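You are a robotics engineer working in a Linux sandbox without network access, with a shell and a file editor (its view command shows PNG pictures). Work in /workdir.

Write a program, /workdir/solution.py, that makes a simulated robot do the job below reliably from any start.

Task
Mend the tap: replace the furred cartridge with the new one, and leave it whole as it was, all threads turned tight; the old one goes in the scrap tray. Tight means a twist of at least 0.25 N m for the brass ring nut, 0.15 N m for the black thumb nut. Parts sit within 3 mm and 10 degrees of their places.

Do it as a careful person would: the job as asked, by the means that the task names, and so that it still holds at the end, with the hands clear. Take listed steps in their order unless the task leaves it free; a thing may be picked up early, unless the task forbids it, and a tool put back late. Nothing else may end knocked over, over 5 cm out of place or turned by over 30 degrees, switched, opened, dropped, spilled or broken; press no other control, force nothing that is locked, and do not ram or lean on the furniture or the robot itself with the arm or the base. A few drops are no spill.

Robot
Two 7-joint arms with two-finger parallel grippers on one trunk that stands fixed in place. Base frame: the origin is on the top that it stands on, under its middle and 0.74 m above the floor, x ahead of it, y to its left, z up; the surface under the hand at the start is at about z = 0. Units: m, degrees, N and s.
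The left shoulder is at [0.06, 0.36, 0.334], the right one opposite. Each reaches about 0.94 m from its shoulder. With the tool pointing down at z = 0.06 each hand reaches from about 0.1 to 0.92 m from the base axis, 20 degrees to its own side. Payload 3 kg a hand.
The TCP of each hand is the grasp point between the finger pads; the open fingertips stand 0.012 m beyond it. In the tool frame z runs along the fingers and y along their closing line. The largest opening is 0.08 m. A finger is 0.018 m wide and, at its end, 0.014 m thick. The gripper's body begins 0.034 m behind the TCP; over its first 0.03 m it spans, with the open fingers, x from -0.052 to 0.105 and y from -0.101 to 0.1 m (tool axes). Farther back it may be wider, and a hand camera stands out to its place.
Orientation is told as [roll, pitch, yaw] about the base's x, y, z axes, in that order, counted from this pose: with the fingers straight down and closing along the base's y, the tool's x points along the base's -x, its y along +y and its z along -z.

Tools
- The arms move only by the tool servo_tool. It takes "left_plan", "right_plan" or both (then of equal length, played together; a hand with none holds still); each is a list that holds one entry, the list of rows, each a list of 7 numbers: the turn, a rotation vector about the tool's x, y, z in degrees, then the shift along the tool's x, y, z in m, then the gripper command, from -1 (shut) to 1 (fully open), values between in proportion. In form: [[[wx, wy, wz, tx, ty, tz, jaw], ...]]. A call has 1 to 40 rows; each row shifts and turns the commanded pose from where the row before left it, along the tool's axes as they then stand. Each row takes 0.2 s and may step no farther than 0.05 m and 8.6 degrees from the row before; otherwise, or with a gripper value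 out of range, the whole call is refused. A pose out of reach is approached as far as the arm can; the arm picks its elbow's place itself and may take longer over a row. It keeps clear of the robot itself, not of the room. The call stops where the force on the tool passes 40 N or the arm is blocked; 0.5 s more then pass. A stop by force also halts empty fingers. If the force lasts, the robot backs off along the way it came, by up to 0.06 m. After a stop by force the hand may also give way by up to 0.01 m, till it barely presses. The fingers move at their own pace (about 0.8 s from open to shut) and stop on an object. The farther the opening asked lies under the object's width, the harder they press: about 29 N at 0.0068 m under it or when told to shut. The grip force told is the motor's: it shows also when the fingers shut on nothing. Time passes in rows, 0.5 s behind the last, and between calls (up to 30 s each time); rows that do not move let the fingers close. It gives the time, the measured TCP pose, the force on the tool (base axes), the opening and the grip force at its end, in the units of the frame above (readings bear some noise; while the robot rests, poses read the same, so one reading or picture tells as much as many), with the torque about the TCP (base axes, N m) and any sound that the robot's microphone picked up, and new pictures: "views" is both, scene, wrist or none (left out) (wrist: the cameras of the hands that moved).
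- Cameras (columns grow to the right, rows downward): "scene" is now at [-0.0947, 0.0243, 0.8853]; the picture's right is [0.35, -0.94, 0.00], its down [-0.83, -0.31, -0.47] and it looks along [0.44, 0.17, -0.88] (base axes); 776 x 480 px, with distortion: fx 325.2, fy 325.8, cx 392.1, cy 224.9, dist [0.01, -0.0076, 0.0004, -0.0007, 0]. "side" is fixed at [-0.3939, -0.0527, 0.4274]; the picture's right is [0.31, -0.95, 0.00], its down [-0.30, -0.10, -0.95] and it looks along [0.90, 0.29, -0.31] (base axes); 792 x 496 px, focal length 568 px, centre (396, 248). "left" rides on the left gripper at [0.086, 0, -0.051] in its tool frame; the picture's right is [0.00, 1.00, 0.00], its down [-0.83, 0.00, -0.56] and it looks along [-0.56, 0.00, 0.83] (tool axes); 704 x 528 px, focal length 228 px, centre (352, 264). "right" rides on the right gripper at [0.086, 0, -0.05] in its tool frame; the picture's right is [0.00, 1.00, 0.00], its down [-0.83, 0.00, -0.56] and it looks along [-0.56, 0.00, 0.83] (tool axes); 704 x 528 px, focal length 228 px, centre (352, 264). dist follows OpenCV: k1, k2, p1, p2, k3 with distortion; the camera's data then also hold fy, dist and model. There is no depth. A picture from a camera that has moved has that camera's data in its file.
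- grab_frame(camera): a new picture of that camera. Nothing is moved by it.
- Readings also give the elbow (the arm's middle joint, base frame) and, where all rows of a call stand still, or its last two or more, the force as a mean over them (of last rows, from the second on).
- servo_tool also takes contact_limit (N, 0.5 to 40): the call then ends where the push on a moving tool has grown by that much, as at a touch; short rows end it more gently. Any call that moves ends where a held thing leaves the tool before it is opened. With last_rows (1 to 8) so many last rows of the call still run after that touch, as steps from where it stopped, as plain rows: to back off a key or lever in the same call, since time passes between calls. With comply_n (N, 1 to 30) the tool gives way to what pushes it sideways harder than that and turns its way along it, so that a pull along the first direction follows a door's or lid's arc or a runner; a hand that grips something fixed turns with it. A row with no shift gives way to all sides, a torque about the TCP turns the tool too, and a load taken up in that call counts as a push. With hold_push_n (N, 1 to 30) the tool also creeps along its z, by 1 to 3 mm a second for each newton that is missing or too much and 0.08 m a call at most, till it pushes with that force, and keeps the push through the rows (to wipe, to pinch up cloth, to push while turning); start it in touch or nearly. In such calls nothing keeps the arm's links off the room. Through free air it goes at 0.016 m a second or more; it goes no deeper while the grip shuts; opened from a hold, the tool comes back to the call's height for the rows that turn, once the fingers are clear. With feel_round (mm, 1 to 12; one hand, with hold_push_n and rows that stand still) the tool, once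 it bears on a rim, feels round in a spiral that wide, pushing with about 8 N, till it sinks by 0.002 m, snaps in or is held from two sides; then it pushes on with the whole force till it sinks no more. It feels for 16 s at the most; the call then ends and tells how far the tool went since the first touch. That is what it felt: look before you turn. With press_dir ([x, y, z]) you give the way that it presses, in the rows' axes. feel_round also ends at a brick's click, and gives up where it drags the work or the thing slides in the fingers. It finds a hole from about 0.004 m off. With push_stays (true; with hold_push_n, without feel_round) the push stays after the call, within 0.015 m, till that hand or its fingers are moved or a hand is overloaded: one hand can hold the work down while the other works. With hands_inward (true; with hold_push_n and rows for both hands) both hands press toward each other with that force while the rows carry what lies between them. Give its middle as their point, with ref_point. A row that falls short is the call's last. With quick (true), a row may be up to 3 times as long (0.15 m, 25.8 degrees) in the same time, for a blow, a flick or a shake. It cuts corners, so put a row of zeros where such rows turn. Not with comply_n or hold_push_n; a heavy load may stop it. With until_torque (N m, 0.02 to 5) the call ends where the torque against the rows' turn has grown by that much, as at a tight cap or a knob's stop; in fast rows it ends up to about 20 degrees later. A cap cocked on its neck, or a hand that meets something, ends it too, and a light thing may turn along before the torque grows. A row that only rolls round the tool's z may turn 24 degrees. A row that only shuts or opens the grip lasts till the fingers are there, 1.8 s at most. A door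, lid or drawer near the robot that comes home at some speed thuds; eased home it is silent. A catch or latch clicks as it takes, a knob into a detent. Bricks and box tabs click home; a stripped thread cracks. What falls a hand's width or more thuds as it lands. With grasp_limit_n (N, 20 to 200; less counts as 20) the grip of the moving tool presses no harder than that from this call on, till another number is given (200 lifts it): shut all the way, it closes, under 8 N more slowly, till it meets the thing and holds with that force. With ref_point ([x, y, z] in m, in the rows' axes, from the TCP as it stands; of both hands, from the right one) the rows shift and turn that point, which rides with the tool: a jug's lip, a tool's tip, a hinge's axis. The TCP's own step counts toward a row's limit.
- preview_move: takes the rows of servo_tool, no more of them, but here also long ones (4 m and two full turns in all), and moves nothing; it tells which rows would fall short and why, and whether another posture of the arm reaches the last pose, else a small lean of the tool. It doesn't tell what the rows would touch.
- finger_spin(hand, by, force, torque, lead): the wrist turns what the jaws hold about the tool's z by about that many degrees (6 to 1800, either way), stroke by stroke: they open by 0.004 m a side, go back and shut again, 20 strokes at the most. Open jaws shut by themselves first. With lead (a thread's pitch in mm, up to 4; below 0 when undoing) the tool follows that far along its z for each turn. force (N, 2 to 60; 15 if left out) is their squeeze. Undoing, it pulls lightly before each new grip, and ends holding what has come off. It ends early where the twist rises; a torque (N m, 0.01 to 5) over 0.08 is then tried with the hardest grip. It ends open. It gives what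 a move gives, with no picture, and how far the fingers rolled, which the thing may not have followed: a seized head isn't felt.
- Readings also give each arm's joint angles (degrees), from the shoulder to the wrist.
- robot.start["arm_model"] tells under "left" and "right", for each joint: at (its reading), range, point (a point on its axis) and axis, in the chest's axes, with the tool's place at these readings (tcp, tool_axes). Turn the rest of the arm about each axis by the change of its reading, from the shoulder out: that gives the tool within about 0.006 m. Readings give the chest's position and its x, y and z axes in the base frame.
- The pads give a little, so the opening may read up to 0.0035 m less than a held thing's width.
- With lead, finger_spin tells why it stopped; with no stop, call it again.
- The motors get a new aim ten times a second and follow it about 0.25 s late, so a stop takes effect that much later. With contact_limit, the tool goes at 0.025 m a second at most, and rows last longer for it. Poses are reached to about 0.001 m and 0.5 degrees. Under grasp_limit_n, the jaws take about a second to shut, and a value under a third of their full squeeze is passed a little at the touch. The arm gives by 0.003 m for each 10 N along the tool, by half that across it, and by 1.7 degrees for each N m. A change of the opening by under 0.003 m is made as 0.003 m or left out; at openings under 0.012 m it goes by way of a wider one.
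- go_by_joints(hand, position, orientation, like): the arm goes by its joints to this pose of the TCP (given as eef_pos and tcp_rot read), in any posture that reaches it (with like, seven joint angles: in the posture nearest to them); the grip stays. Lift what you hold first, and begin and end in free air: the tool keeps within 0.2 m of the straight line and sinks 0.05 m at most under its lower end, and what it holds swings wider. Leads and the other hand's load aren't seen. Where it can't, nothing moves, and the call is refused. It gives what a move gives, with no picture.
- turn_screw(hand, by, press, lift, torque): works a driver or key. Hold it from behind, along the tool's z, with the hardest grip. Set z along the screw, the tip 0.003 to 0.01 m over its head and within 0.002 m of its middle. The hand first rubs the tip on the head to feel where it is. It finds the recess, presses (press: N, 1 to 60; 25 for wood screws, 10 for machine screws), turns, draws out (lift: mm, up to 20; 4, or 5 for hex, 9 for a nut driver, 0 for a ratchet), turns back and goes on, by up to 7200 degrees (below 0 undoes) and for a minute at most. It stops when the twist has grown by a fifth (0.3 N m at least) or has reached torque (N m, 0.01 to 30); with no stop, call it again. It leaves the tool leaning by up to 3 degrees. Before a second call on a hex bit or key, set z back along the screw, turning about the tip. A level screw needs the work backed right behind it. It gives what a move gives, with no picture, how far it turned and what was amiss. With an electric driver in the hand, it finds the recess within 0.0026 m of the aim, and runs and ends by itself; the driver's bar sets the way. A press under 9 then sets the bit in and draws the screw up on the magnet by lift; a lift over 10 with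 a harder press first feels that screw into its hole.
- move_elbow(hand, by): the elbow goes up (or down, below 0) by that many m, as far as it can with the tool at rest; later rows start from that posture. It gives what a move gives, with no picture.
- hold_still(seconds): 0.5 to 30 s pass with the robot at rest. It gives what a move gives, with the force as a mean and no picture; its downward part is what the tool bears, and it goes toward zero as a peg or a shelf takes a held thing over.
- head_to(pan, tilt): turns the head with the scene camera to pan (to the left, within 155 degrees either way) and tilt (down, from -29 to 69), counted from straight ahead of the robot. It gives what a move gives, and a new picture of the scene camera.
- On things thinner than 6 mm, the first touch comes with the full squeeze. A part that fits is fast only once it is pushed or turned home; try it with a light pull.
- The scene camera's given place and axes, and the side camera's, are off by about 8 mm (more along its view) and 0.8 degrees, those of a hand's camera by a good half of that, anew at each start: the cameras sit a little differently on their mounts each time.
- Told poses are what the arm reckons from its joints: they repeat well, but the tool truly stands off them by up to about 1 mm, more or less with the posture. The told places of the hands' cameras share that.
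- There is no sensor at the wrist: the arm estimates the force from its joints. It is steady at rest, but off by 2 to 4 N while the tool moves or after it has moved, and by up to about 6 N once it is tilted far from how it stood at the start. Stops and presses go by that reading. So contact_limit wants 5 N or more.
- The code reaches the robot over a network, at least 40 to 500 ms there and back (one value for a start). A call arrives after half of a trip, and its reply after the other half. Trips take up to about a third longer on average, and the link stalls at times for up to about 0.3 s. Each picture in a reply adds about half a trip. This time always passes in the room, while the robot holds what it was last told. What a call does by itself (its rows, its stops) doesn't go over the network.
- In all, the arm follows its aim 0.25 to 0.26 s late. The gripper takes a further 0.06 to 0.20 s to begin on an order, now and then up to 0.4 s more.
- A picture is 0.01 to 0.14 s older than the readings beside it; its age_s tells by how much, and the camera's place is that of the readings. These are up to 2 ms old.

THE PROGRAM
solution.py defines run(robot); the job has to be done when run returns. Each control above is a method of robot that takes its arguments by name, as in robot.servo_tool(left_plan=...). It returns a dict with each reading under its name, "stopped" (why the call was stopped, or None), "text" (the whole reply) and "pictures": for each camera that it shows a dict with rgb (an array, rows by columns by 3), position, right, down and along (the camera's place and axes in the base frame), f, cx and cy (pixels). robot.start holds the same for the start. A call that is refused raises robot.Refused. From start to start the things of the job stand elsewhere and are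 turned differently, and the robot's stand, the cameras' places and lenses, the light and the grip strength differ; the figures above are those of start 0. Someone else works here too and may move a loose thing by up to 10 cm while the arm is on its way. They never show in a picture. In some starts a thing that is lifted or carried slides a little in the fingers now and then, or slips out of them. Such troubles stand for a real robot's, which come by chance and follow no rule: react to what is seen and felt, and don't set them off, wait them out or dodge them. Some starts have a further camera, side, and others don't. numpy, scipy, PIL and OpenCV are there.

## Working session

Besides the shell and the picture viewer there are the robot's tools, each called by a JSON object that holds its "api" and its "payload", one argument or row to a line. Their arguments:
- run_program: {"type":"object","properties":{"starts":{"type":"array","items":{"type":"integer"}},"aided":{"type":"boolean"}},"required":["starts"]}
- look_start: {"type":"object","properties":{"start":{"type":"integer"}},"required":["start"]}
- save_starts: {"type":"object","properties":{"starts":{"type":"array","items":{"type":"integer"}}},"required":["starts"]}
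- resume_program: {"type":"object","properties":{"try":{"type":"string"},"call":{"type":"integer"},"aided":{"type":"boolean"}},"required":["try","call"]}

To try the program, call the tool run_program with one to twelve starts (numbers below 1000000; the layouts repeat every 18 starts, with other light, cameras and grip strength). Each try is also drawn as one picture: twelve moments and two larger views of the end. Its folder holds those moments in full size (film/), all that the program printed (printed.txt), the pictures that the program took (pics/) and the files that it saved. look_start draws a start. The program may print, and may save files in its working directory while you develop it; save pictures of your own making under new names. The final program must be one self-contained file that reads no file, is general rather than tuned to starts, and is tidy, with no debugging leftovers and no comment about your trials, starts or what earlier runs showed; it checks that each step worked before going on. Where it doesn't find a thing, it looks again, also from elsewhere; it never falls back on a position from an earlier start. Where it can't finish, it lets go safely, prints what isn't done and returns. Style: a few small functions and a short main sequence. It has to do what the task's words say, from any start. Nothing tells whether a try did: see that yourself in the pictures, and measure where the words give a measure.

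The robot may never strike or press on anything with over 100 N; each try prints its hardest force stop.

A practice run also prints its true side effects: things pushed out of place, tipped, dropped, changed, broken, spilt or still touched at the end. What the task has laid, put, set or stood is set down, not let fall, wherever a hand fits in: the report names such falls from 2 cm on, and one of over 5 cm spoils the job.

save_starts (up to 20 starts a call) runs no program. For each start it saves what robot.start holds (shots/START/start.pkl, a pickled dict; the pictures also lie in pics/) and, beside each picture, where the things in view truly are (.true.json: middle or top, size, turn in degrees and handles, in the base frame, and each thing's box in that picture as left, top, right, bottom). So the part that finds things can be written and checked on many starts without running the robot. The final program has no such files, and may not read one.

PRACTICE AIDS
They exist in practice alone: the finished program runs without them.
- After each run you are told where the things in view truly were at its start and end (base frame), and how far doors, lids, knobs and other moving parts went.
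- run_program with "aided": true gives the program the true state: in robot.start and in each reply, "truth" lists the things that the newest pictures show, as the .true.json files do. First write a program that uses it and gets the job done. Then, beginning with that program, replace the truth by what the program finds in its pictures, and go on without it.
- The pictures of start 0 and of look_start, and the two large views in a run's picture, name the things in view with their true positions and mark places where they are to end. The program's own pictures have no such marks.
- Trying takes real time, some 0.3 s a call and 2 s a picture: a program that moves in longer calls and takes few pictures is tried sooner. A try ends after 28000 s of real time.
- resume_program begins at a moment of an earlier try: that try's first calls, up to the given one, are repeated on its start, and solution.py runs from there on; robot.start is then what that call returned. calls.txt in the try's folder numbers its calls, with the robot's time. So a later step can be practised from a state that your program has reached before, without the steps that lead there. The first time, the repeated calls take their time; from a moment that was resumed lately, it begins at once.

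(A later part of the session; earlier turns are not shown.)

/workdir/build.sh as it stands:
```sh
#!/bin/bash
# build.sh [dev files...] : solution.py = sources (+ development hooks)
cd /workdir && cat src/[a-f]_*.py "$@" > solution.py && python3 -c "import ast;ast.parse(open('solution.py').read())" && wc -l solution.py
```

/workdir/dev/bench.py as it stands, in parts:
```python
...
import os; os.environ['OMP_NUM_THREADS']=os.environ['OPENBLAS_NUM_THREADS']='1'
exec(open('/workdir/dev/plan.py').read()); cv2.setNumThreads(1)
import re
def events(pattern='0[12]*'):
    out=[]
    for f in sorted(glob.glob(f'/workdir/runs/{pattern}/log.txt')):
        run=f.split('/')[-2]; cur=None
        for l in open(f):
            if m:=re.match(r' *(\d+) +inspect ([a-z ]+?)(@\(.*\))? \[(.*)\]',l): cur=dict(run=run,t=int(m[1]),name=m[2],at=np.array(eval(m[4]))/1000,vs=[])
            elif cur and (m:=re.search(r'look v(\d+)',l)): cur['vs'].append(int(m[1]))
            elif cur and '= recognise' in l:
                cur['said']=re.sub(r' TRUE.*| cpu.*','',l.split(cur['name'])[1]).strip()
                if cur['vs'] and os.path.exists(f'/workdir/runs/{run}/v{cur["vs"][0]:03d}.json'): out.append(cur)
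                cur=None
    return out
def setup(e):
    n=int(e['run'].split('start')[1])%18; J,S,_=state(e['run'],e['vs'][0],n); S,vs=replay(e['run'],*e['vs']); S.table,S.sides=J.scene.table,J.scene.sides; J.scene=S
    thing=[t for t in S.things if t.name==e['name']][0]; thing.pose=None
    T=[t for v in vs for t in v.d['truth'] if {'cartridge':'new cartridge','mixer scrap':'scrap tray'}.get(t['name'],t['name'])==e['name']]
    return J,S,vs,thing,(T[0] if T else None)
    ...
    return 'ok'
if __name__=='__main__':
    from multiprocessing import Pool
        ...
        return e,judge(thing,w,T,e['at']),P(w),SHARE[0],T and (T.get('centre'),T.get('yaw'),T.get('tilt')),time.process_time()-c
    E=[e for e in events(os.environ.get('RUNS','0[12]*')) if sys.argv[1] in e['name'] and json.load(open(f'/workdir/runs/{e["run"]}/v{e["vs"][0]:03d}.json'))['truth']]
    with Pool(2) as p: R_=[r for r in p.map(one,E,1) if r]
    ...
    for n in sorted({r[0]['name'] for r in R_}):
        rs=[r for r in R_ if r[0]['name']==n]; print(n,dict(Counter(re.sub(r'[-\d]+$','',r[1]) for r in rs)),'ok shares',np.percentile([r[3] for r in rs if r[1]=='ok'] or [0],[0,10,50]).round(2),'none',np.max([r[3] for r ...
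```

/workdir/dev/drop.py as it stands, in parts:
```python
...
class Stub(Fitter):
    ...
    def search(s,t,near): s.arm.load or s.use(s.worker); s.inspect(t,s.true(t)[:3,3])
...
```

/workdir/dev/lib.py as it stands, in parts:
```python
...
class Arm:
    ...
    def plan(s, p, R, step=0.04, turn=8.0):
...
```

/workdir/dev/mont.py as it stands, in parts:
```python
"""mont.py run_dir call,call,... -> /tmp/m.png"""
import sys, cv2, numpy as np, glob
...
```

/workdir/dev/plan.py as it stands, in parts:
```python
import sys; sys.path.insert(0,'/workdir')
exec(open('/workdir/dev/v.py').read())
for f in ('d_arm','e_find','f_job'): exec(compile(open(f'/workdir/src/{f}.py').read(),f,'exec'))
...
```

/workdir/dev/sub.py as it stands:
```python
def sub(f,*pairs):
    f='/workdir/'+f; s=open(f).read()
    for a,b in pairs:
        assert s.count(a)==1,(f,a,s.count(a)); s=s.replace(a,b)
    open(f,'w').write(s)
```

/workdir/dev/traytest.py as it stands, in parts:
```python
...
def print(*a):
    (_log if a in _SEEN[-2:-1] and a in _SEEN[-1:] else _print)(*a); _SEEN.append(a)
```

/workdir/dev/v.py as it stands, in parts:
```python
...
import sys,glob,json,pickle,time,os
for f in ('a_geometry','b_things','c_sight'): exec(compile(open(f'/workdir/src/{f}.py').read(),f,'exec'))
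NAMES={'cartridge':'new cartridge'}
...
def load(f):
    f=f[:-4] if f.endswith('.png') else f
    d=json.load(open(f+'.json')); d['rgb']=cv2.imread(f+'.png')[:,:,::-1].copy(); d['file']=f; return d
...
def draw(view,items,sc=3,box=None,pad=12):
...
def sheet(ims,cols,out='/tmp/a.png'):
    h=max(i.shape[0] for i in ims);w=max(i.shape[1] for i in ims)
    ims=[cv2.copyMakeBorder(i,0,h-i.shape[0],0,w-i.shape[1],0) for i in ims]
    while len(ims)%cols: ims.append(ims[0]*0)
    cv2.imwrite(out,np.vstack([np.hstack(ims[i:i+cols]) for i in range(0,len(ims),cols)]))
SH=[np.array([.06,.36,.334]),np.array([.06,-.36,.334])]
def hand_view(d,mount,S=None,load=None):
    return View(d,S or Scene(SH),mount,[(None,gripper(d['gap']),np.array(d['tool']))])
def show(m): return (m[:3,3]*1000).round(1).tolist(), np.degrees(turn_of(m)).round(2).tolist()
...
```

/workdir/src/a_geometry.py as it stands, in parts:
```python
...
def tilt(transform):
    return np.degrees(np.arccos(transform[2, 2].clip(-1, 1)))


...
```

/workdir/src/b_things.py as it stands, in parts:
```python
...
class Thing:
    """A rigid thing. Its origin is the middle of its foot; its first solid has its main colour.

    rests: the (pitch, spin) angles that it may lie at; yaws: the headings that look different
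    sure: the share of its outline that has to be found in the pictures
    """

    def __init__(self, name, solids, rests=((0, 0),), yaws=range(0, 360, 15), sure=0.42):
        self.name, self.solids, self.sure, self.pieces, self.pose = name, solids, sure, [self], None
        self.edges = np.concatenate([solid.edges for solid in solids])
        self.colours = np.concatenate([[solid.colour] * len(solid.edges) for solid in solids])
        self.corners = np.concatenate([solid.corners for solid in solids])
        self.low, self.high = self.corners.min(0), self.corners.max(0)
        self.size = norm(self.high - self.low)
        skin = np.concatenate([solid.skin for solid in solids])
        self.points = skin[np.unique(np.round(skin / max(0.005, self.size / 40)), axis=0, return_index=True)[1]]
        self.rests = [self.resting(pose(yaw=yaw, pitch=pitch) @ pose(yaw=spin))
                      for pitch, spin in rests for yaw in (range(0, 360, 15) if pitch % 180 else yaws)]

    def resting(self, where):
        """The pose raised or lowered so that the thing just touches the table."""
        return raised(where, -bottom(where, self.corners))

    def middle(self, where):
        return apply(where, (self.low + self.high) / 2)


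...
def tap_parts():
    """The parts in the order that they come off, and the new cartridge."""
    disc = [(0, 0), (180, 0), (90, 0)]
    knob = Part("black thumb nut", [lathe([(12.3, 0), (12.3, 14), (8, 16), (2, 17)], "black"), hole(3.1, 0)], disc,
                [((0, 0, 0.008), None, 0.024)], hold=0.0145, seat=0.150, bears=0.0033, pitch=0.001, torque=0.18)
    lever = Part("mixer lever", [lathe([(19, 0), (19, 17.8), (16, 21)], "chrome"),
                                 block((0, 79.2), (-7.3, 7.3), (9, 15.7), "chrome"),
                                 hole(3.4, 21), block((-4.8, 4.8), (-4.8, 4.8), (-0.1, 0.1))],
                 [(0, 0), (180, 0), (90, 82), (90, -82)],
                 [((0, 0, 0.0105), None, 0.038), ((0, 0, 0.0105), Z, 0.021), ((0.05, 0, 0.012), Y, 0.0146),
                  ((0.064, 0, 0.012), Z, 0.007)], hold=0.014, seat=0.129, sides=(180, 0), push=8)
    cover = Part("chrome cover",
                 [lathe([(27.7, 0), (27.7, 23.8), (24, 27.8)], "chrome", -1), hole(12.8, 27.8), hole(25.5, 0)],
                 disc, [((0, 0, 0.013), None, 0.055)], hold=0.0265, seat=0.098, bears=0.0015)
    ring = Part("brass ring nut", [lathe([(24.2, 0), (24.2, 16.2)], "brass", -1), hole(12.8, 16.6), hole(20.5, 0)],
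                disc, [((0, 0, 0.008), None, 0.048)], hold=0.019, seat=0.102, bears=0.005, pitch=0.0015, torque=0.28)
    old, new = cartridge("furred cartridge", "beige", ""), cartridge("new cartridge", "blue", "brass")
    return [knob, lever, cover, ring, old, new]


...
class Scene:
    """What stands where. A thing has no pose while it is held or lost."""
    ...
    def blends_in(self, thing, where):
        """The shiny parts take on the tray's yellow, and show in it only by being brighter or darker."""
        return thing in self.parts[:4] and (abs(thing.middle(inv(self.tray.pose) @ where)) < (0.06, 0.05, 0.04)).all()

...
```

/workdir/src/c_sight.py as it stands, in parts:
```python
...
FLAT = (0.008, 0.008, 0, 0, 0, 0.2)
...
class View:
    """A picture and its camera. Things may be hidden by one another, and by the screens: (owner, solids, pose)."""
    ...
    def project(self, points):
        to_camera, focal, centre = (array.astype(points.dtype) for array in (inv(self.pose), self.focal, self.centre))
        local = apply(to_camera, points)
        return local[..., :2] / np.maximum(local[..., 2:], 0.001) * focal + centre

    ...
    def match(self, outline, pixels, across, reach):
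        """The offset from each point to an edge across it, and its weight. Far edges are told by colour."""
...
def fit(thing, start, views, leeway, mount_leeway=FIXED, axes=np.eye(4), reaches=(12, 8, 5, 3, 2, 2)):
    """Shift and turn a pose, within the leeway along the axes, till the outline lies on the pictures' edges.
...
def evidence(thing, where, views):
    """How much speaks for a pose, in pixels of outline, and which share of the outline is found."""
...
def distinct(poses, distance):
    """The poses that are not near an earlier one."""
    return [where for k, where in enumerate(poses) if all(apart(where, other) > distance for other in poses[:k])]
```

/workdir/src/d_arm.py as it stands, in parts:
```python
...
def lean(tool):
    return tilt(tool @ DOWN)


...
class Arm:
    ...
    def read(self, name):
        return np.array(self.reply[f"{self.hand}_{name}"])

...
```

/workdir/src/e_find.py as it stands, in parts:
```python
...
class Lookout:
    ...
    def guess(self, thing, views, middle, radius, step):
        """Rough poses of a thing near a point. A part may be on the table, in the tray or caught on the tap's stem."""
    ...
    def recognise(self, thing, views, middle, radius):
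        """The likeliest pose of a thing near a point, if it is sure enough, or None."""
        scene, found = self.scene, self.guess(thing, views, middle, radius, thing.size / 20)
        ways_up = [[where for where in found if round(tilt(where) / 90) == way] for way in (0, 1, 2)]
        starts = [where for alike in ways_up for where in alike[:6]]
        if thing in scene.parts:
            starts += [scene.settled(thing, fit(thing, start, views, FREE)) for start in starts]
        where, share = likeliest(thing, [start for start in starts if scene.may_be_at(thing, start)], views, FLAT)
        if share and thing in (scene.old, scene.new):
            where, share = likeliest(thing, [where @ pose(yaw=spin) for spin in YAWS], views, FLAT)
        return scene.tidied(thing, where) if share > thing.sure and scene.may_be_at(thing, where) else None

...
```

{"api": "run_program", "payload": {
  "starts": [3,6,10,13,15,26],
  "aided": true
}}

```text
start 3: the program ran to its end; ended at 2855 s after 1089 calls; force stops 0; side effects: none; picture: runs/045_start3/film.png
truly, at the start (base frame, m): cartridge middle [0.423, -0.129, 0.04], turned -19.0 degrees; mixer lever middle [0.34, -0.212, 0.139], turned -45.0 degrees; chrome cover middle [0.318, -0.191, 0.112], turned -45.0 degrees; black thumb nut middle [0.318, -0.191, 0.158], turned -45.0 degrees; mixer scrap top [0.495, -0.382, 0.004], turned -45.0 degrees; leaflet middle [0.632, -0.051, 0.133], turned -52.0 degrees; scrap tray middle [0.495, -0.382, 0.015], turned -45.0 degrees
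truly, at the end (base frame, m): cartridge middle [0.478, -0.668, 0.04], turned -90.0 degrees; mixer lever middle [0.372, -0.526, 0.011], turned 85.0 degrees; brass ring nut middle [0.318, -0.191, 0.11], turned -45.0 degrees; chrome cover middle [0.479, -0.35, 0.029], turned 123.0 degrees; black thumb nut middle [0.22, -0.03, 0.009], turned 165.0 degrees; furred cartridge middle [0.317, -0.192, 0.117], turned -45.0 degrees; mixer scrap top [0.495, -0.376, 0.004], turned -47.0 degrees
281 DROPPED mixer lever
674   FOUND (14.0 -20.9 29.1 y-31 t161) (500.3 -357.1 29.1 y104 t161) TRUE [0.491, -0.326, 0.031] z[0.001, 0.062] y103.0 t157
750 Trying again: there was no room to take the mixer lever.
836   RIGHTED
864 DROPPED black thumb nut
892   FOUND (25.4 -32.0 4.1 y-27 t0) (500.1 -341.1 4.1 y108 t0) TRUE [0.499, -0.341, 0.013] z[0.004, 0.021] y101.0 t0
934 Trying again: there was no room to take the black thumb nut.
977   RIGHTED
1002 DROPPED mixer lever
1034   FOUND (117.0 -70.8 0.1 y-13 t0) (462.8 -248.8 0.1 y122 t0) TRUE [0.446, -0.223, 0.011] z[0.0, 0.021] y122.0 t0
1079   RIGHTED
1131 DROPPED chrome cover
1271   FOUND (10.7 -220.5 29.2 y80 t94) (643.7 -218.2 29.2 y-145 t94) TRUE [0.479, -0.35, 0.029] z[0.0, 0.058] y123.0 t146
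2067 Trying again: there was no room to take the chrome cover.
2122 Trying again: there was no room to take the chrome cover.
2821 GAVE UP the chrome cover is not to be found

start 6: the program ran to its end; ended at 1361 s after 512 calls; force stops 1, the hardest at 40 N; side effects: none; picture: runs/045_start6/film.png
truly, at the start (base frame, m): cartridge middle [0.166, -0.071, 0.04], turned 124.0 degrees; mixer lever middle [0.34, -0.212, 0.139], turned -45.0 degrees; chrome cover middle [0.318, -0.191, 0.112], turned -45.0 degrees; black thumb nut middle [0.318, -0.191, 0.158], turned -45.0 degrees; mixer scrap top [0.495, -0.382, 0.004], turned -45.0 degrees; leaflet middle [0.582, -0.022, 0.133], turned -26.0 degrees; scrap tray middle [0.495, -0.382, 0.015], turned -45.0 degrees
truly, at the end (base frame, m): cartridge middle [0.5, -0.656, 0.04], turned 66.0 degrees; mixer lever middle [0.188, 0.004, 0.011], turned -126.0 degrees; brass ring nut middle [0.318, -0.191, 0.11], turned -45.0 degrees; chrome cover middle [0.391, -0.535, 0.014], turned -102.0 degrees; black thumb nut middle [0.269, -0.056, 0.009], turned 140.0 degrees; furred cartridge middle [0.317, -0.192, 0.117], turned -45.0 degrees; mixer scrap top [0.494, -0.383, 0.004], turned -45.0 degrees; leaflet middle [0.582, -0.022, 0.133], turned -26.0 degrees
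306 DROPPED mixer lever
343   FOUND (-71.9 250.7 0.1 y-50 t0) (369.2 -610.4 0.1 y85 t0) TRUE [0.372, -0.58, 0.011] z[0.0, 0.021] y85.0 t0
343   RIGHTED
393 DROPPED black thumb nut
424   FOUND (17.1 30.1 21.0 y-9 t180) (461.4 -391.2 21.0 y126 t180) TRUE [0.462, -0.391, 0.013] z[0.004, 0.021] y28.0 t180
505 Trying again: there was no room to take the black thumb nut.
587   RIGHTED
620 DROPPED mixer lever
656   FOUND (-15.2 -81.2 21.1 y0 t180) (562.8 -334.9 21.1 y135 t180) TRUE [0.54, -0.314, 0.011] z[0.0, 0.021] y136.0 t180
710 Trying again: there was no room to take the mixer lever.
792   RIGHTED
855 DROPPED chrome cover
887   FOUND (15.3 9.0 4.1 y117 t0) (477.6 -377.5 4.1 y-108 t0) TRUE [0.478, -0.377, 0.018] z[0.004, 0.032] y-81.0 t0
930   RIGHTED
961 DROPPED new cartridge
990   FOUND (13.6 27.9 21.3 y132 t81) (465.5 -392.1 21.3 y-93 t81) TRUE [0.49, -0.42, 0.029] z[0.0, 0.057] y-142.0 t80
1038 Trying again: there was no room to take the new cartridge.
1090 Trying again: there was no room to take the new cartridge.
1159   RIGHTED
1199 DROPPED black thumb nut
1229   FOUND (20.5 33.5 21.0 y-21 t180) (456.6 -391.1 21.0 y114 t180) TRUE [0.457, -0.391, 0.013] z[0.004, 0.021] y64.0 t180
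1274 Trying again: there was no room to take the black thumb nut.
1352   RIGHTED

start 10: the program ran to its end; ended at 1277 s after 471 calls; force stops 0; side effects: none; picture: runs/045_start10/film.png
truly, at the start (base frame, m): cartridge middle [0.22, -0.266, 0.04], turned -53.0 degrees; mixer lever middle [0.34, -0.212, 0.139], turned -45.0 degrees; chrome cover middle [0.318, -0.191, 0.112], turned -45.0 degrees; black thumb nut middle [0.318, -0.191, 0.158], turned -45.0 degrees; mixer scrap top [0.495, -0.382, 0.004], turned -45.0 degrees; leaflet middle [0.592, -0.084, 0.133], turned -27.0 degrees; scrap tray middle [0.495, -0.382, 0.015], turned -45.0 degrees
truly, at the end (base frame, m): cartridge middle [0.22, -0.266, 0.04], turned -53.0 degrees; mixer lever middle [0.39, -0.51, 0.011], turned 144.0 degrees; brass ring nut middle [0.29, -0.051, 0.009], turned 16.0 degrees; chrome cover middle [0.451, -0.631, 0.014], turned 2.0 degrees; black thumb nut middle [0.211, -0.031, 0.009], turned 109.0 degrees; furred cartridge middle [0.317, -0.192, 0.118], turned -45.0 degrees; mixer scrap top [0.496, -0.382, 0.004], turned -46.0 degrees; leaflet middle [0.592, -0.084, 0.133], turned -27.0 degrees
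533 DROPPED brass ring nut
564   FOUND (-7.3 -19.6 20.7 y-171 t180) (514.3 -372.9 20.7 y-36 t180) TRUE [0.514, -0.373, 0.013] z[0.004, 0.021] y94.0 t180
679   RIGHTED
712 DROPPED chrome cover
746   FOUND (25.5 -13.5 4.1 y117 t0) (486.8 -354.0 4.1 y-108 t0) TRUE [0.486, -0.354, 0.018] z[0.004, 0.032] y-16.0 t0
795 Trying again: there was no room to take the chrome cover.
819 Trying again: the fingers met something on the way down.
860   RIGHTED
899 DROPPED brass ring nut
931   FOUND (16.4 20.2 4.1 y159 t0) (469.4 -384.2 4.1 y-66 t0) TRUE [0.469, -0.384, 0.013] z[0.004, 0.021] y-24.0 t0
971 Trying again: there was no room to take the brass ring nut.
1016 Trying again: there was no room to take the brass ring nut.
1268   RIGHTED

start 13: the program ran to its end; ended at 1086 s after 382 calls; force stops 0; side effects: none; picture: runs/045_start13/film.png
truly, at the start (base frame, m): cartridge middle [0.084, -0.163, 0.04], turned 69.0 degrees; mixer lever middle [0.34, -0.212, 0.139], turned -45.0 degrees; chrome cover middle [0.318, -0.191, 0.112], turned -45.0 degrees; black thumb nut middle [0.318, -0.191, 0.158], turned -45.0 degrees; mixer scrap top [0.495, -0.382, 0.004], turned -45.0 degrees; leaflet middle [0.566, -0.01, 0.133], turned -61.0 degrees; scrap tray middle [0.495, -0.382, 0.015], turned -45.0 degrees
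truly, at the end (base frame, m): cartridge middle [0.084, -0.163, 0.04], turned 69.0 degrees; mixer lever middle [0.574, -0.395, 0.036], turned 153.0 degrees; chrome cover middle [0.318, -0.191, 0.112], turned -45.0 degrees; black thumb nut middle [0.195, -0.019, 0.009], turned 86.0 degrees; furred cartridge middle [0.317, -0.192, 0.117], turned -45.0 degrees; mixer scrap top [0.495, -0.381, 0.004], turned -45.0 degrees; leaflet middle [0.566, -0.01, 0.133], turned -61.0 degrees
287 DROPPED mixer lever
1076 GAVE UP the mixer lever is not to be found

start 15: the program ran to its end; ended at 1273 s after 489 calls; force stops 0; side effects: none; picture: runs/045_start15/film.png
truly, at the start (base frame, m): cartridge middle [0.15, -0.081, 0.04], turned 14.0 degrees; mixer lever middle [0.34, -0.212, 0.139], turned -45.0 degrees; chrome cover middle [0.318, -0.191, 0.112], turned -45.0 degrees; black thumb nut middle [0.318, -0.191, 0.158], turned -45.0 degrees; mixer scrap top [0.495, -0.382, 0.004], turned -45.0 degrees; leaflet middle [0.625, -0.032, 0.133], turned -35.0 degrees; scrap tray middle [0.495, -0.382, 0.015], turned -45.0 degrees
truly, at the end (base frame, m): cartridge middle [0.15, -0.081, 0.04], turned 14.0 degrees; mixer lever middle [0.39, -0.545, 0.011], turned -109.0 degrees; brass ring nut middle [0.451, -0.625, 0.009], turned -89.0 degrees; chrome cover middle [0.271, -0.065, 0.014], turned -156.0 degrees; black thumb nut middle [0.191, -0.005, 0.009], turned 52.0 degrees; furred cartridge middle [0.317, -0.192, 0.118], turned -45.0 degrees; mixer scrap top [0.495, -0.382, 0.004], turned -45.0 degrees; scrap tray middle [0.495, -0.382, 0.015], turned -45.0 degrees
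487 DROPPED brass ring nut
517   FOUND (27.5 -18.6 4.1 y81 t0) (488.1 -348.8 4.1 y-144 t0) TRUE [0.488, -0.349, 0.013] z[0.004, 0.021] y-2.0 t0
561 Trying again: there was no room to take the brass ring nut.
607   RIGHTED
638 DROPPED chrome cover
668   FOUND (-20.4 18.6 4.1 y-153 t0) (496.1 -409.0 4.1 y-18 t0) TRUE [0.496, -0.409, 0.018] z[0.004, 0.032] y139.0 t0
712 Trying again: there was no room to take the chrome cover.
736 Trying again: the fingers met something on the way down.
755 Trying again: the fingers met something on the way down.
792   RIGHTED
824 DROPPED brass ring nut
854   FOUND (-2.3 19.9 20.7 y39 t180) (482.3 -397.1 20.7 y174 t180) TRUE [0.482, -0.397, 0.013] z[0.004, 0.021] y-77.0 t180
960   RIGHTED
990 DROPPED chrome cover
1020   FOUND (-25.3 -10.7 4.1 y-101 t0) (520.1 -391.5 4.1 y34 t0) TRUE [0.52, -0.391, 0.018] z[0.004, 0.032] y147.0 t0
1063 Trying again: there was no room to take the chrome cover.
1110   RIGHTED
1132 DROPPED brass ring nut
1161   FOUND (18.8 17.7 4.1 y84 t0) (468.8 -380.8 4.1 y-140 t0) TRUE [0.469, -0.381, 0.013] z[0.004, 0.021] y-50.0 t0
1205 Trying again: there was no room to take the brass ring nut.
1226 Trying again: the fingers met something on the way down.
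1265   RIGHTED

start 26: the program ran to its end; ended at 1349 s after 532 calls; force stops 0; side effects: none; picture: runs/045_start26/film.png
truly, at the start (base frame, m): cartridge middle [0.265, -0.092, 0.04], turned 12.0 degrees; mixer lever middle [0.34, -0.212, 0.139], turned -45.0 degrees; chrome cover middle [0.318, -0.191, 0.112], turned -45.0 degrees; black thumb nut middle [0.318, -0.191, 0.158], turned -45.0 degrees; mixer scrap top [0.495, -0.382, 0.004], turned -45.0 degrees; leaflet middle [0.581, -0.022, 0.133], turned -30.0 degrees; scrap tray middle [0.495, -0.382, 0.015], turned -45.0 degrees
truly, at the end (base frame, m): cartridge middle [0.265, -0.092, 0.04], turned 12.0 degrees; mixer lever middle [0.375, -0.535, 0.011], turned -108.0 degrees; brass ring nut middle [0.437, -0.614, 0.009], turned -109.0 degrees; chrome cover middle [0.457, -0.214, 0.014], turned -139.0 degrees; black thumb nut middle [0.196, -0.014, 0.009], turned 52.0 degrees; furred cartridge middle [0.317, -0.192, 0.118], turned -45.0 degrees; mixer scrap top [0.495, -0.382, 0.004], turned -45.0 degrees; scrap tray middle [0.495, -0.382, 0.015], turned -45.0 degrees
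312 Trying again: the chrome cover slipped.
368 DROPPED chrome cover
744   FOUND (-28.3 -51.6 31.7 y-10 t90) (551.5 -365.0 31.7 y-139 t90) TRUE [0.533, -0.395, 0.03] z[0.0, 0.06] y140.0 t139
790 Trying again: there was no room to take the chrome cover.
867 Trying again: there was no room to take the chrome cover.
928 Trying again: the chrome cover slipped.
1098   RIGHTED
1269 DROPPED brass ring nut
1299   FOUND (-6.1 20.4 4.1 y-172 t0) (485.2 -400.7 4.1 y-36 t0) TRUE [0.485, -0.4, 0.013] z[0.004, 0.021] y-74.0 t0
1341   RIGHTED
```

```bash
cd /workdir && cat > /tmp/k.py <<'E'
exec(open('/workdir/dev/bench.py').read().replace("if __name__=='__main__':","if 0:"))
_lk=likeliest; SH_=[0,0]
def likeliest(*a,**k): r=_lk(*a,**k); SH_[:]=r; return r
ims=[]; seen=set(); keep=[]
for e in events('045_*'):
    if 'None' not in e['said']: continue
    d=json.load(open(f'/workdir/runs/{e["run"]}/v{e["vs"][0]:03d}.json')); T=[t for t in d['truth'] if t['name']==e['name']]
    if not T or norm(np.array(T[0]['centre'][:2])-e['at'][:2])>.05: continue
    keep.append(e); key=e['run'],e['name']
    print(e['run'],e['t'],e['name'][:6],e['said'],T[0]['centre'],T[0]['tilt'])
    if key in seen: continue
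    seen.add(key); J,S,vs,thing,T=setup(e); J.recognise(thing,vs,e['at'],0.02+thing.size/2)
    for v in vs:
        c=v.project(np.array(T['centre'])).clip(66,None); ims.append(draw(v,[(thing,SH_[0])],2,box=[*(c-65),*(c+65)]))
pickle.dump(keep,open('/tmp/lean.pkl','wb'))
sheet(ims,6,'/tmp/m.png')
E
python3 /tmp/k.py
```

```text
045_start13 301 mixer  None share 0.35 [0.574, -0.395, 0.036] 90
045_start13 388 mixer  None share 0.35 [0.574, -0.395, 0.036] 90
045_start13 477 mixer  None share 0.38 [0.574, -0.395, 0.036] 90
045_start13 584 mixer  None share 0.39 [0.574, -0.395, 0.036] 90
045_start13 650 mixer  None share 0.35 [0.574, -0.395, 0.036] 90
045_start26 381 chrome None share 0.42 [0.533, -0.395, 0.03] 139
045_start26 450 chrome None share 0.40 [0.533, -0.395, 0.03] 139
045_start26 526 chrome None share 0.40 [0.533, -0.395, 0.03] 139
045_start26 541 chrome None share 0.39 [0.533, -0.395, 0.03] 139
045_start26 595 chrome None share 0.41 [0.533, -0.395, 0.03] 139
045_start26 657 chrome None share 0.42 [0.533, -0.395, 0.03] 139
045_start3 294 mixer  None share 0.35 [0.491, -0.326, 0.031] 157
045_start3 314 mixer  None share 0.36 [0.491, -0.326, 0.031] 157
045_start3 386 mixer  None share 0.34 [0.491, -0.326, 0.031] 157
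045_start3 478 mixer  None share 0.35 [0.491, -0.326, 0.031] 157
045_start3 560 mixer  None share 0.32 [0.491, -0.326, 0.031] 157
045_start3 1145 chrome None share 0.39 [0.479, -0.35, 0.029] 146
045_start3 1160 chrome None share 0.39 [0.479, -0.35, 0.029] 146
045_start3 1212 chrome None share 0.41 [0.479, -0.35, 0.029] 146
045_start3 1320 chrome None share 0.41 [0.479, -0.35, 0.029] 146
045_start3 1336 chrome None share 0.39 [0.479, -0.35, 0.029] 146
045_start3 1394 chrome None share 0.40 [0.479, -0.35, 0.029] 146
045_start3 1466 chrome None share 0.38 [0.479, -0.35, 0.029] 146
045_start3 1482 chrome None share 0.39 [0.479, -0.35, 0.029] 146
045_start3 1538 chrome None share 0.40 [0.479, -0.35, 0.029] 146
045_start3 1553 chrome None share 0.41 [0.479, -0.35, 0.029] 146
045_start3 1610 chrome None share 0.40 [0.479, -0.35, 0.029] 146
045_start3 1683 chrome None share 0.40 [0.479, -0.35, 0.029] 146
045_start3 1799 chrome None share 0.41 [0.479, -0.35, 0.029] 146
045_start3 1853 chrome None share 0.38 [0.479, -0.35, 0.029] 146
045_start3 2181 chrome None share 0.38 [0.479, -0.35, 0.029] 146
045_start3 2508 chrome None share 0.40 [0.479, -0.35, 0.029] 146
045_start3 2522 chrome None share 0.39 [0.479, -0.35, 0.029] 146
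045_start3 2572 chrome None share 0.41 [0.479, -0.35, 0.029] 146
045_start3 2716 chrome None share 0.41 [0.479, -0.35, 0.029] 146
```

View /tmp/m.png

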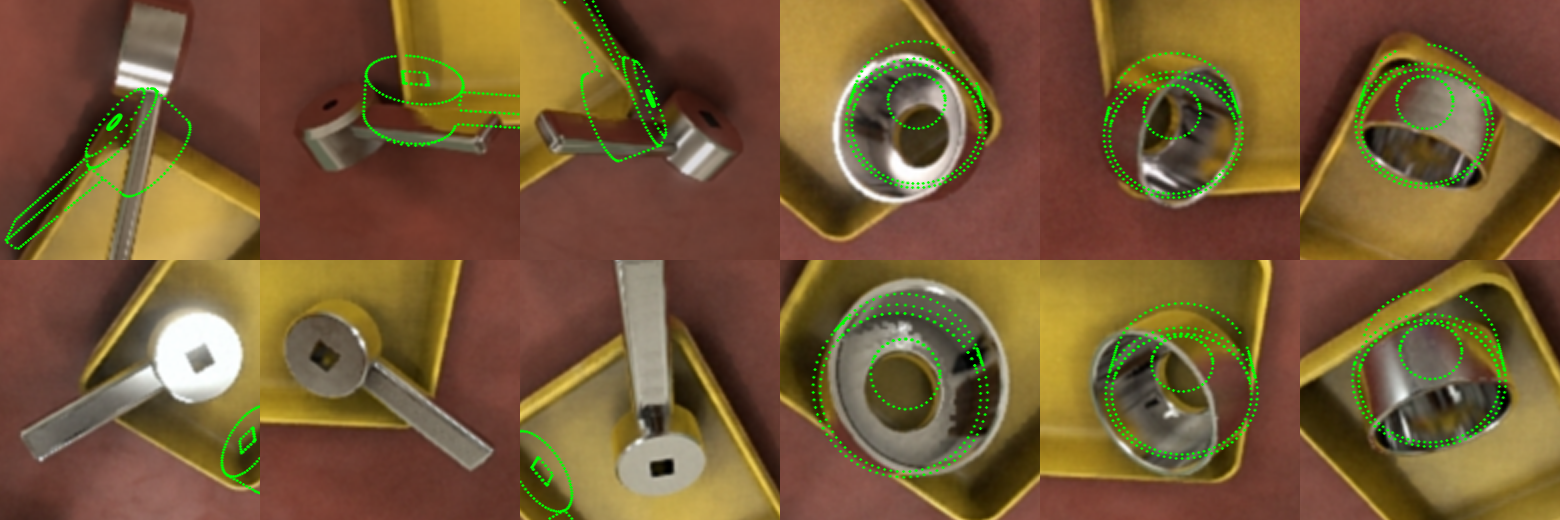

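```bash
cd /workdir && cat > dev/sbench.py <<'E'
"""First high look of every search: is the thing among the leads? (where it was found in the end counts as the truth)"""
exec(open('/workdir/dev/bench.py').read().replace("if __name__=='__main__':","if 0:"))
from multiprocessing import Pool
from collections import Counter
E=[]
for f in sorted(glob.glob('/workdir/runs/0[234]*/log.txt')):
    run=f.split('/')[-2]; cur=None
    if run<'024': continue
    for l in open(f):
        if m:=re.match(r' *(\d+) +search ([a-z ]+?)(@\(.*\))? \[(.*)\]',l): cur=dict(run=run,t=int(m[1]),name=m[2],at=np.array(eval(m[4]))/1000,vs=[],open=True)
        elif cur and 'inspect' in l: cur['open']=False
        elif cur and cur['open'] and (m:=re.search(r'look v(\d+)',l)): cur['vs'].append(int(m[1]))
        elif cur and (m:=re.search(r'= recognise [a-z ]+(@\(.*?\) )?\(([-\d.]+) ([-\d.]+).*share ([\d.]+)',l)):
            cur['found']=np.array([float(m[2]),float(m[3])])/1000
            if cur['vs'] and cur['name'][:3] not in ('new','scr','fur') and float(m[4])>.45 and os.path.exists(f'/workdir/runs/{run}/v{cur["vs"][0]:03d}.json'): E.append(cur)
            cur=None
def one(e):
    J,S,vs,thing,T=setup(e); c=time.process_time()
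    starts = distinct(J.guess(thing, vs, e['at'], 0.4, thing.size / 12, *[thing.rests][:J.guess.__code__.co_argcount-6]), thing.size / 8)
    leads = [fit(thing, start, vs, FLAT, reaches=(5, 3, 2, 2)) for start in starts[:20]]
    leads=distinct(sorted(leads, key=lambda lead: -evidence(thing, lead, vs)[0]), thing.size / 2)[:3]
    return next((k for k,l in enumerate(leads) if norm(l[:2,3]-e['found'])<.02+thing.size/2),9),time.process_time()-c
with Pool(2) as p: R_=p.map(one,E,1)
print(len(E),Counter(r[0] for r in R_),'cpu %.1f'%np.mean([r[1] for r in R_])); print([(e['run'],e['t'],e['name'][:5],r[0]) for e,r in zip(E,R_) if r[0]])
E
cat > /tmp/e.py <<'E'
exec(open('/workdir/dev/sub.py').read())
sub('dev/v.py',("f'/workdir/src/{f}.py'","os.environ.get('SRC','/workdir/src')+f'/{f}.py'"),('View(d,S or Scene(SH),mount',"View(d,S.things if '043' in os.environ.get('SRC','') else S or Scene(SH),mount"))
sub('dev/plan.py',("f'/workdir/src/{f}.py'","os.environ.get('SRC','/workdir/src')+f'/{f}.py'"))
E
python3 /tmp/e.py; time SRC=/workdir/dev/src_043 python3 dev/sbench.py; time python3 dev/sbench.py
```

```text
76 Counter({0: 67, 1: 4, 9: 3, 2: 2}) cpu 5.0
[('025_start0', 849, 'chrom', 2), ('025_start0', 1066, 'chrom', 9), ('025_start0', 1371, 'chrom', 2), ('044_start10', 526, 'brass', 1), ('044_start15', 540, 'brass', 9), ('044_start6', 504, 'brass', 1), ('045_start10', 536, 'brass', 1), ('045_start15', 828, 'brass', 1), ('045_start3', 2171, 'chrom', 9)]
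Still running in the background as job /tmp/bash_jobs.1000/13b75343fb2c (pid 10412).
real	5m59.850s
user	11m37.823s
sys	0m3.518s
```

```bash
tail -2 /tmp/bash_jobs.1000/13b75343fb2c/stdout
```

```text
76 Counter({0: 72, 2: 2, 9: 2}) cpu 5.1
[('025_start0', 849, 'chrom', 2), ('025_start0', 1066, 'chrom', 9), ('025_start0', 1371, 'chrom', 2), ('045_start3', 2171, 'chrom', 9)]
```

```bash
cd /workdir && rm -rf dev/src_045 && cp -r src dev/src_045 && cat > /tmp/e.py <<'E'
exec(open('/workdir/dev/sub.py').read())
sub('src/b_things.py',('disc = [(0, 0), (180, 0), (90, 0)]','disc = [(0, 0), (180, 0), (90, 0), (35, 0), (145, 0)]'),
('[(0, 0), (180, 0), (90, 82), (90, -82)]','[(0, 0), (180, 0), (90, 82), (90, -82), (-24, 0), (204, 0), (90, 115), (90, -115)]'),
('angles that it may lie at;','angles that it may lie or lean at;'))
sub('src/e_find.py',('round(tilt(where) / 90) == way] for way in (0, 1, 2)]','round(tilt(where) / 45) == way] for way in range(5)]'))
sub('dev/bench.py',("    with Pool(2)","""    seen={}
    for e in E: seen.setdefault((e['run'],e['name'],*(e['at'][:2]/.04).round(),str([t.get('centre') for t in json.load(open(f'/workdir/runs/{e["run"]}/v{e["vs"][0]:03d}.json'))['truth'] if t['name']==e['name']])),e)
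    E=[e for e in seen.values() if e['name'][:3] not in ('new','scr','fur') or sys.argv[1]]; print(len(E),flush=True)
    with Pool(2)"""))
E
python3 /tmp/e.py; (RUNS='0[24]*' SRC=/workdir/dev/src_045 python3 dev/bench.py '' > /tmp/b_old 2>&1; RUNS='0[24]*' python3 dev/bench.py '' > /tmp/b_new 2>&1); cat /tmp/b_old | wc -l
```

```text
Still running in the background as job /tmp/bash_jobs.1000/f8698badd78f (pid 10510).
```

```bash
for i in $(seq 55); do [ -f /tmp/bash_jobs.1000/f8698badd78f/rc ] && break; sleep 10; done; cut -c1-170 /tmp/b_old | sed 's/\[[0-9]*, [0-9]*, [0-9]*\] //'; echo; cut -c1-170 /tmp/b_new | sed 's/\[[0-9]*, [0-9]*, [0-9]*\] //'
```

```text
289
020_start13 964 mixer TILT (393 -316 4 y-15 t13) 0.49 ([0.421, -0.322, 0.025], -13.0, 161)
025_start0 1258 chrom OFF818 (-10 273 27 y81 t82) 0.44 ([0.549, 0.886, -0.726], 29.0, 180)
044_start13 811 brass OFF3 (483 -372 24 y176 t170) 0.47 ([0.48, -0.369, 0.013], -116.0, 180)
044_start13 959 brass OFF4 (501 -375 21 y0 t180) 0.45 ([0.498, -0.378, 0.013], -115.0, 180)
044_start13 1105 brass TILT (485 -373 4 y0 t0) 0.53 ([0.484, -0.373, 0.013], -114.0, 180)
044_start15 839 brass OFF7 (515 -381 21 y0 t180) 0.44 ([0.509, -0.385, 0.013], 21.0, 180)
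044_start8 895 mixer MISS None 0.36 ([0.505, -0.337, 0.03], 131.0, 90)
044_start8 960 mixer MISS None 0.41 ([0.506, -0.362, 0.019], 146.0, 90)
044_start8 1011 mixer MISS None 0.35 ([0.502, -0.366, 0.019], 154.0, 90)
044_start8 1112 mixer MISS None 0.37 ([0.5, -0.368, 0.019], 156.0, 90)
044_start8 1209 mixer MISS None 0.37 ([0.492, -0.381, 0.019], 151.0, 90)
044_start8 1351 mixer MISS None 0.39 ([0.475, -0.397, 0.019], 156.0, 90)
044_start8 1404 mixer MISS None 0.37 ([0.488, -0.378, 0.019], 156.0, 90)
044_start8 1459 mixer MISS None 0.41 ([0.477, -0.395, 0.019], 156.0, 90)
045_start13 301 mixer MISS None 0.35 ([0.574, -0.395, 0.036], 153.0, 90)
045_start13 566 mixer MISS None 0.36 ([0.574, -0.395, 0.036], 153.0, 90)
045_start13 650 mixer MISS None 0.34 ([0.574, -0.395, 0.036], 153.0, 90)
045_start13 696 mixer MISS None 0.34 ([0.574, -0.395, 0.036], 153.0, 90)
045_start26 381 chrom MISS None 0.40 ([0.533, -0.395, 0.03], 140.0, 139)
045_start26 450 chrom MISS None 0.39 ([0.533, -0.395, 0.03], 140.0, 139)
045_start26 526 chrom MISS None 0.40 ([0.533, -0.395, 0.03], 140.0, 139)
045_start3 294 mixer MISS None 0.37 ([0.491, -0.326, 0.031], 103.0, 157)
045_start3 314 mixer MISS None 0.36 ([0.491, -0.326, 0.031], 103.0, 157)
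045_start3 386 mixer MISS None 0.34 ([0.491, -0.326, 0.031], 103.0, 157)
045_start3 478 mixer MISS None 0.35 ([0.491, -0.326, 0.031], 103.0, 157)
045_start3 522 mixer MISS None 0.36 ([0.491, -0.326, 0.031], 103.0, 157)
045_start3 1145 chrom MISS None 0.39 ([0.479, -0.35, 0.029], 123.0, 146)
045_start3 1160 chrom MISS None 0.39 ([0.479, -0.35, 0.029], 123.0, 146)
045_start3 1226 chrom TILT (480 -348 9 y4 t11) 0.43 ([0.479, -0.35, 0.029], 123.0, 146)
045_start3 1245 chrom OFF225 (640 -213 29 y-139 t94) 0.45 ([0.479, -0.35, 0.029], 123.0, 146)
045_start3 1320 chrom MISS None 0.41 ([0.479, -0.35, 0.029], 123.0, 146)
045_start3 1336 chrom MISS None 0.39 ([0.479, -0.35, 0.029], 123.0, 146)
045_start3 1553 chrom MISS None 0.41 ([0.479, -0.35, 0.029], 123.0, 146)
045_start3 1726 chrom OFF491 (-10 -273 27 y-74 t79) 0.45 ([0.479, -0.35, 0.029], 123.0, 146)
045_start3 1815 chrom OFF166 (371 -224 44 y41 t93) 0.47 ([0.479, -0.35, 0.029], 123.0, 146)
045_start3 2256 [289, 290] chrom OFF805 (-13 275 27 y80 t80) 0.47 ([0.479, -0.35, 0.029], 123.0, 146)
045_start6 636 mixer MISS None 0.25 ([0.54, -0.314, 0.011], 136.0, 180)
black thumb nut {'ok': 47, 'ok-far': 22} ok shares [0.47 0.55 0.63] none 0.3 cpu 3.7
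brass ring nut {'ok': 72, 'OFF': 3, 'TILT': 1} ok shares [0.45 0.54 0.57] none 0 cpu 8.3
chrome cover {'ok-far': 51, 'OFF': 5, 'ok': 11, 'MISS': 8, 'TILT': 1} ok shares [0.48 0.55 0.59] none 0.42 cpu 4.7
mixer lever {'ok': 29, 'TILT': 1, 'MISS': 18, 'ok-far': 20} ok shares [0.47 0.54 0.63] none 0.41 cpu 10.6

289
```

```bash
cd /workdir && kill -- -$(cat /tmp/bash_jobs.1000/f8698badd78f/pid); cat > /tmp/e.py <<'E'
exec(open('/workdir/dev/sub.py').read())
sub('src/b_things.py',('''        """The shiny parts take on the tray's yellow, and show in it only by being brighter or darker."""
        return thing in self.parts[:4] and (abs(thing.middle(inv(self.tray.pose) @ where)) < (0.06, 0.05, 0.04)).all()''',
'''        """The two nuts take on the tray's yellow, and show in it only by being brighter or darker."""
        is_nut = thing in (self.knob, self.ring)
        return is_nut and (abs(thing.middle(inv(self.tray.pose) @ where)) < (0.052, 0.042, 0.04)).all()'''))
E
python3 /tmp/e.py; RUNS='0[24]*' python3 dev/bench.py '' > /tmp/b_new 2>&1
```

```text
Still running in the background as job /tmp/bash_jobs.1000/87cb6174c195 (pid 10935).
```

```bash
for i in $(seq 57); do [ $(wc -l < /tmp/b_new) -gt 2 ] && break; sleep 10; done; wc -l /tmp/b_new
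```

```text
1 /tmp/b_new
```

```bash
for i in $(seq 57); do [ $(wc -l < /tmp/b_new) -gt 2 ] && break; sleep 10; done; cut -c1-170 /tmp/b_new | sed 's/\[[0-9]*, [0-9]*, [0-9]*\] //'
```

```text
289
```

```bash
for i in $(seq 57); do [ $(wc -l < /tmp/b_new) -gt 2 ] && break; sleep 10; done; cut -c1-170 /tmp/b_new | sed 's/\[[0-9]*, [0-9]*, [0-9]*\] //'
```

```text
289
```

```bash
cut -c1-170 /tmp/b_new | sed 's/\[[0-9]*, [0-9]*, [0-9]*\] //'
```

```text
289
025_start0 1258 chrom OFF818 (-10 273 27 y81 t82) 0.44 ([0.549, 0.886, -0.726], 29.0, 180)
044_start13 486 brass OFF4 (475 -355 21 y0 t180) 0.44 ([0.475, -0.359, 0.013], -116.0, 180)
044_start13 811 brass OFF3 (483 -372 24 y176 t170) 0.47 ([0.48, -0.369, 0.013], -116.0, 180)
044_start13 959 brass OFF4 (501 -375 21 y0 t180) 0.45 ([0.498, -0.378, 0.013], -115.0, 180)
044_start13 1105 brass TILT (485 -373 4 y0 t0) 0.53 ([0.484, -0.373, 0.013], -114.0, 180)
044_start15 839 brass OFF7 (515 -381 21 y0 t180) 0.44 ([0.509, -0.385, 0.013], 21.0, 180)
045_start3 1245 chrom OFF225 (640 -213 29 y-139 t94) 0.45 ([0.479, -0.35, 0.029], 123.0, 146)
045_start3 1726 chrom OFF491 (-10 -273 27 y-74 t79) 0.45 ([0.479, -0.35, 0.029], 123.0, 146)
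045_start3 1815 chrom OFF166 (371 -224 44 y41 t93) 0.47 ([0.479, -0.35, 0.029], 123.0, 146)
045_start3 2256 [289, 290] chrom OFF805 (-13 275 27 y80 t80) 0.47 ([0.479, -0.35, 0.029], 123.0, 146)
black thumb nut {'ok': 47, 'ok-far': 22} ok shares [0.47 0.55 0.63] none 0.3 cpu 7.2
brass ring nut {'ok': 71, 'OFF': 4, 'TILT': 1} ok shares [0.47 0.54 0.57] none 0 cpu 15.9
chrome cover {'ok-far': 49, 'OFF': 5, 'ok': 22} ok shares [0.55 0.58 0.62] none 0.42 cpu 8.8
mixer lever {'ok': 49, 'ok-far': 19} ok shares [0.49 0.55 0.63] none 0.44 cpu 18.0
```

```bash
cd /workdir && (timeout 550 python3 dev/drop.py 100 159 > /tmp/o1 2>&1 & timeout 550 python3 dev/drop.py 160 219 > /tmp/o2 2>&1; wait; cut -c1-200 /tmp/o1 /tmp/o2); diff -r dev/src_043 src | grep -c '^[<>]'; awk 'length>120' src/*.py; ./build.sh; python3 -m pyflakes solution.py
```

```text
100 r brass ring nut (24 113 17 y113 t180) -> (0 -0 102 y0 t0) OK cpu 4 ['19 TOUCH right (447 -184 29 y-108 t175) 0.0'] ['there was no room to take ']
134 r new cartridge (-16 -171 0 y13 t0) -> (-16 -171 0 y13 t0) too much went wrong cpu 5 [] ['there was no room to take ']
144 l brass ring nut (53 -25 18 y-119 t0) -> (53 -25 18 y-119 t0) too much went wrong cpu 91 [] ['there was no room to take ']
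149 l black thumb nut (52 41 35 y120 t180) -> (63 42 17 y120 t180) too much went wrong cpu 40 [] ['there was no room to take ']
154 r chrome cover (15 87 28 y173 t180) -> (15 87 28 y173 t180) too much went wrong cpu 44 [] ['there was no room to take ']
{'OK*': 1, 'OK': 55, 'too much wen': 4}
178 l brass ring nut (37 -42 35 y55 t180) -> (28 -51 17 y55 t180) too much went wrong cpu 24 [] ['there was no room to take ']
185 l mixer lever (32 -133 19 y141 t90) -> (0 0 129 y-0 t0) OK cpu 8 ['70 TOUCH right (321 333 70 y-108 t180) 0.0'] ['the jaws did not get what ']
191 l new cartridge (-40 -98 18 y129 t90) -> (-53 -177 18 y126 t90) too much went wrong cpu 6 ['37 SHORT right (325 399 201 y61 t180)'] ['there is no free way for t']
195 r black thumb nut (47 -10 30 y-137 t90) -> (47 -10 30 y-137 t90) too much went wrong cpu 20 [] ['there was no room to take ']
202 l mixer lever (115 23 19 y-117 t90) -> (115 23 19 y-117 t90) too much went wrong cpu 23 [] ['there was no room to take ']
{'OK': 55, 'too much wen': 3, 'OK*': 1, 'too much wen*': 1}
106
1528 solution.py
python3.13: No module named pyflakes
```

```bash
cd /workdir && (SRC=/workdir/dev/src_043 timeout 550 python3 dev/drop.py 100 159 > /tmp/o1 2>&1 & SRC=/workdir/dev/src_043 timeout 550 python3 dev/drop.py 160 219 > /tmp/o2 2>&1; wait; cut -c1-200 /tmp/o1 /tmp/o2)
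```

```text
100 r brass ring nut (24 113 17 y113 t180) -> (0 -0 102 y0 t0) OK cpu 6 ['19 TOUCH right (447 -184 29 y-108 t175) 0.0'] ['there was no room to take ']
134 r new cartridge (-16 -171 0 y13 t0) -> (-16 -171 0 y13 t0) too much went wrong cpu 5 [] ['there was no room to take ']
144 l brass ring nut (53 -25 18 y-119 t0) -> (53 -25 18 y-119 t0) too much went wrong cpu 91 [] ['there was no room to take ']
149 l black thumb nut (52 41 35 y120 t180) -> (63 42 17 y120 t180) too much went wrong cpu 42 [] ['there was no room to take ']
154 r chrome cover (15 87 28 y173 t180) -> (15 87 28 y173 t180) too much went wrong cpu 47 [] ['there was no room to take ']
{'OK*': 1, 'OK': 55, 'too much wen': 4}
178 l brass ring nut (37 -42 35 y55 t180) -> (28 -51 17 y55 t180) too much went wrong cpu 27 [] ['there was no room to take ']
191 l new cartridge (-40 -98 18 y129 t90) -> (-53 -177 18 y126 t90) too much went wrong cpu 6 ['37 SHORT right (325 399 201 y61 t180)'] ['there is no free way for t']
195 r black thumb nut (47 -10 30 y-137 t90) -> (47 -10 30 y-137 t90) too much went wrong cpu 19 [] ['there was no room to take ']
207 l mixer lever (91 -109 19 y37 t90) -> (0 0 129 y-0 t0) OK cpu 9 ['21 TOUCH right (228 274 51 y-0 t170) 0.0'] ['there was no room to take ']
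{'OK': 56, 'too much wen': 2, 'too much wen*': 1, 'OK*': 1}
```

```bash
cd /workdir && ./build.sh && python3 - <<'E'
import ast,re
s=open('solution.py').read(); t=ast.parse(s)
names=[n.name for n in ast.walk(t) if isinstance(n,(ast.FunctionDef,ast.ClassDef))]+[a.asname or a.name for n in ast.walk(t) if isinstance(n,(ast.Import,ast.ImportFrom)) for a in n.names]
print([n for n in names if len(re.findall(r'\b%s\b'%n,s))<2])
for f in ast.walk(t):
    if isinstance(f,ast.FunctionDef):
        st={n.id for n in ast.walk(f) if isinstance(n,ast.Name) and isinstance(n.ctx,ast.Store)}|{a.arg for a in f.args.args}; ld={n.id for n in ast.walk(f) if isinstance(n,ast.Name) and isinstance(n.ctx,ast.Load)}
        if st-ld-{'_','self'}: print(f.name,st-ld)
E
```

```text
1528 solution.py
['run']
```

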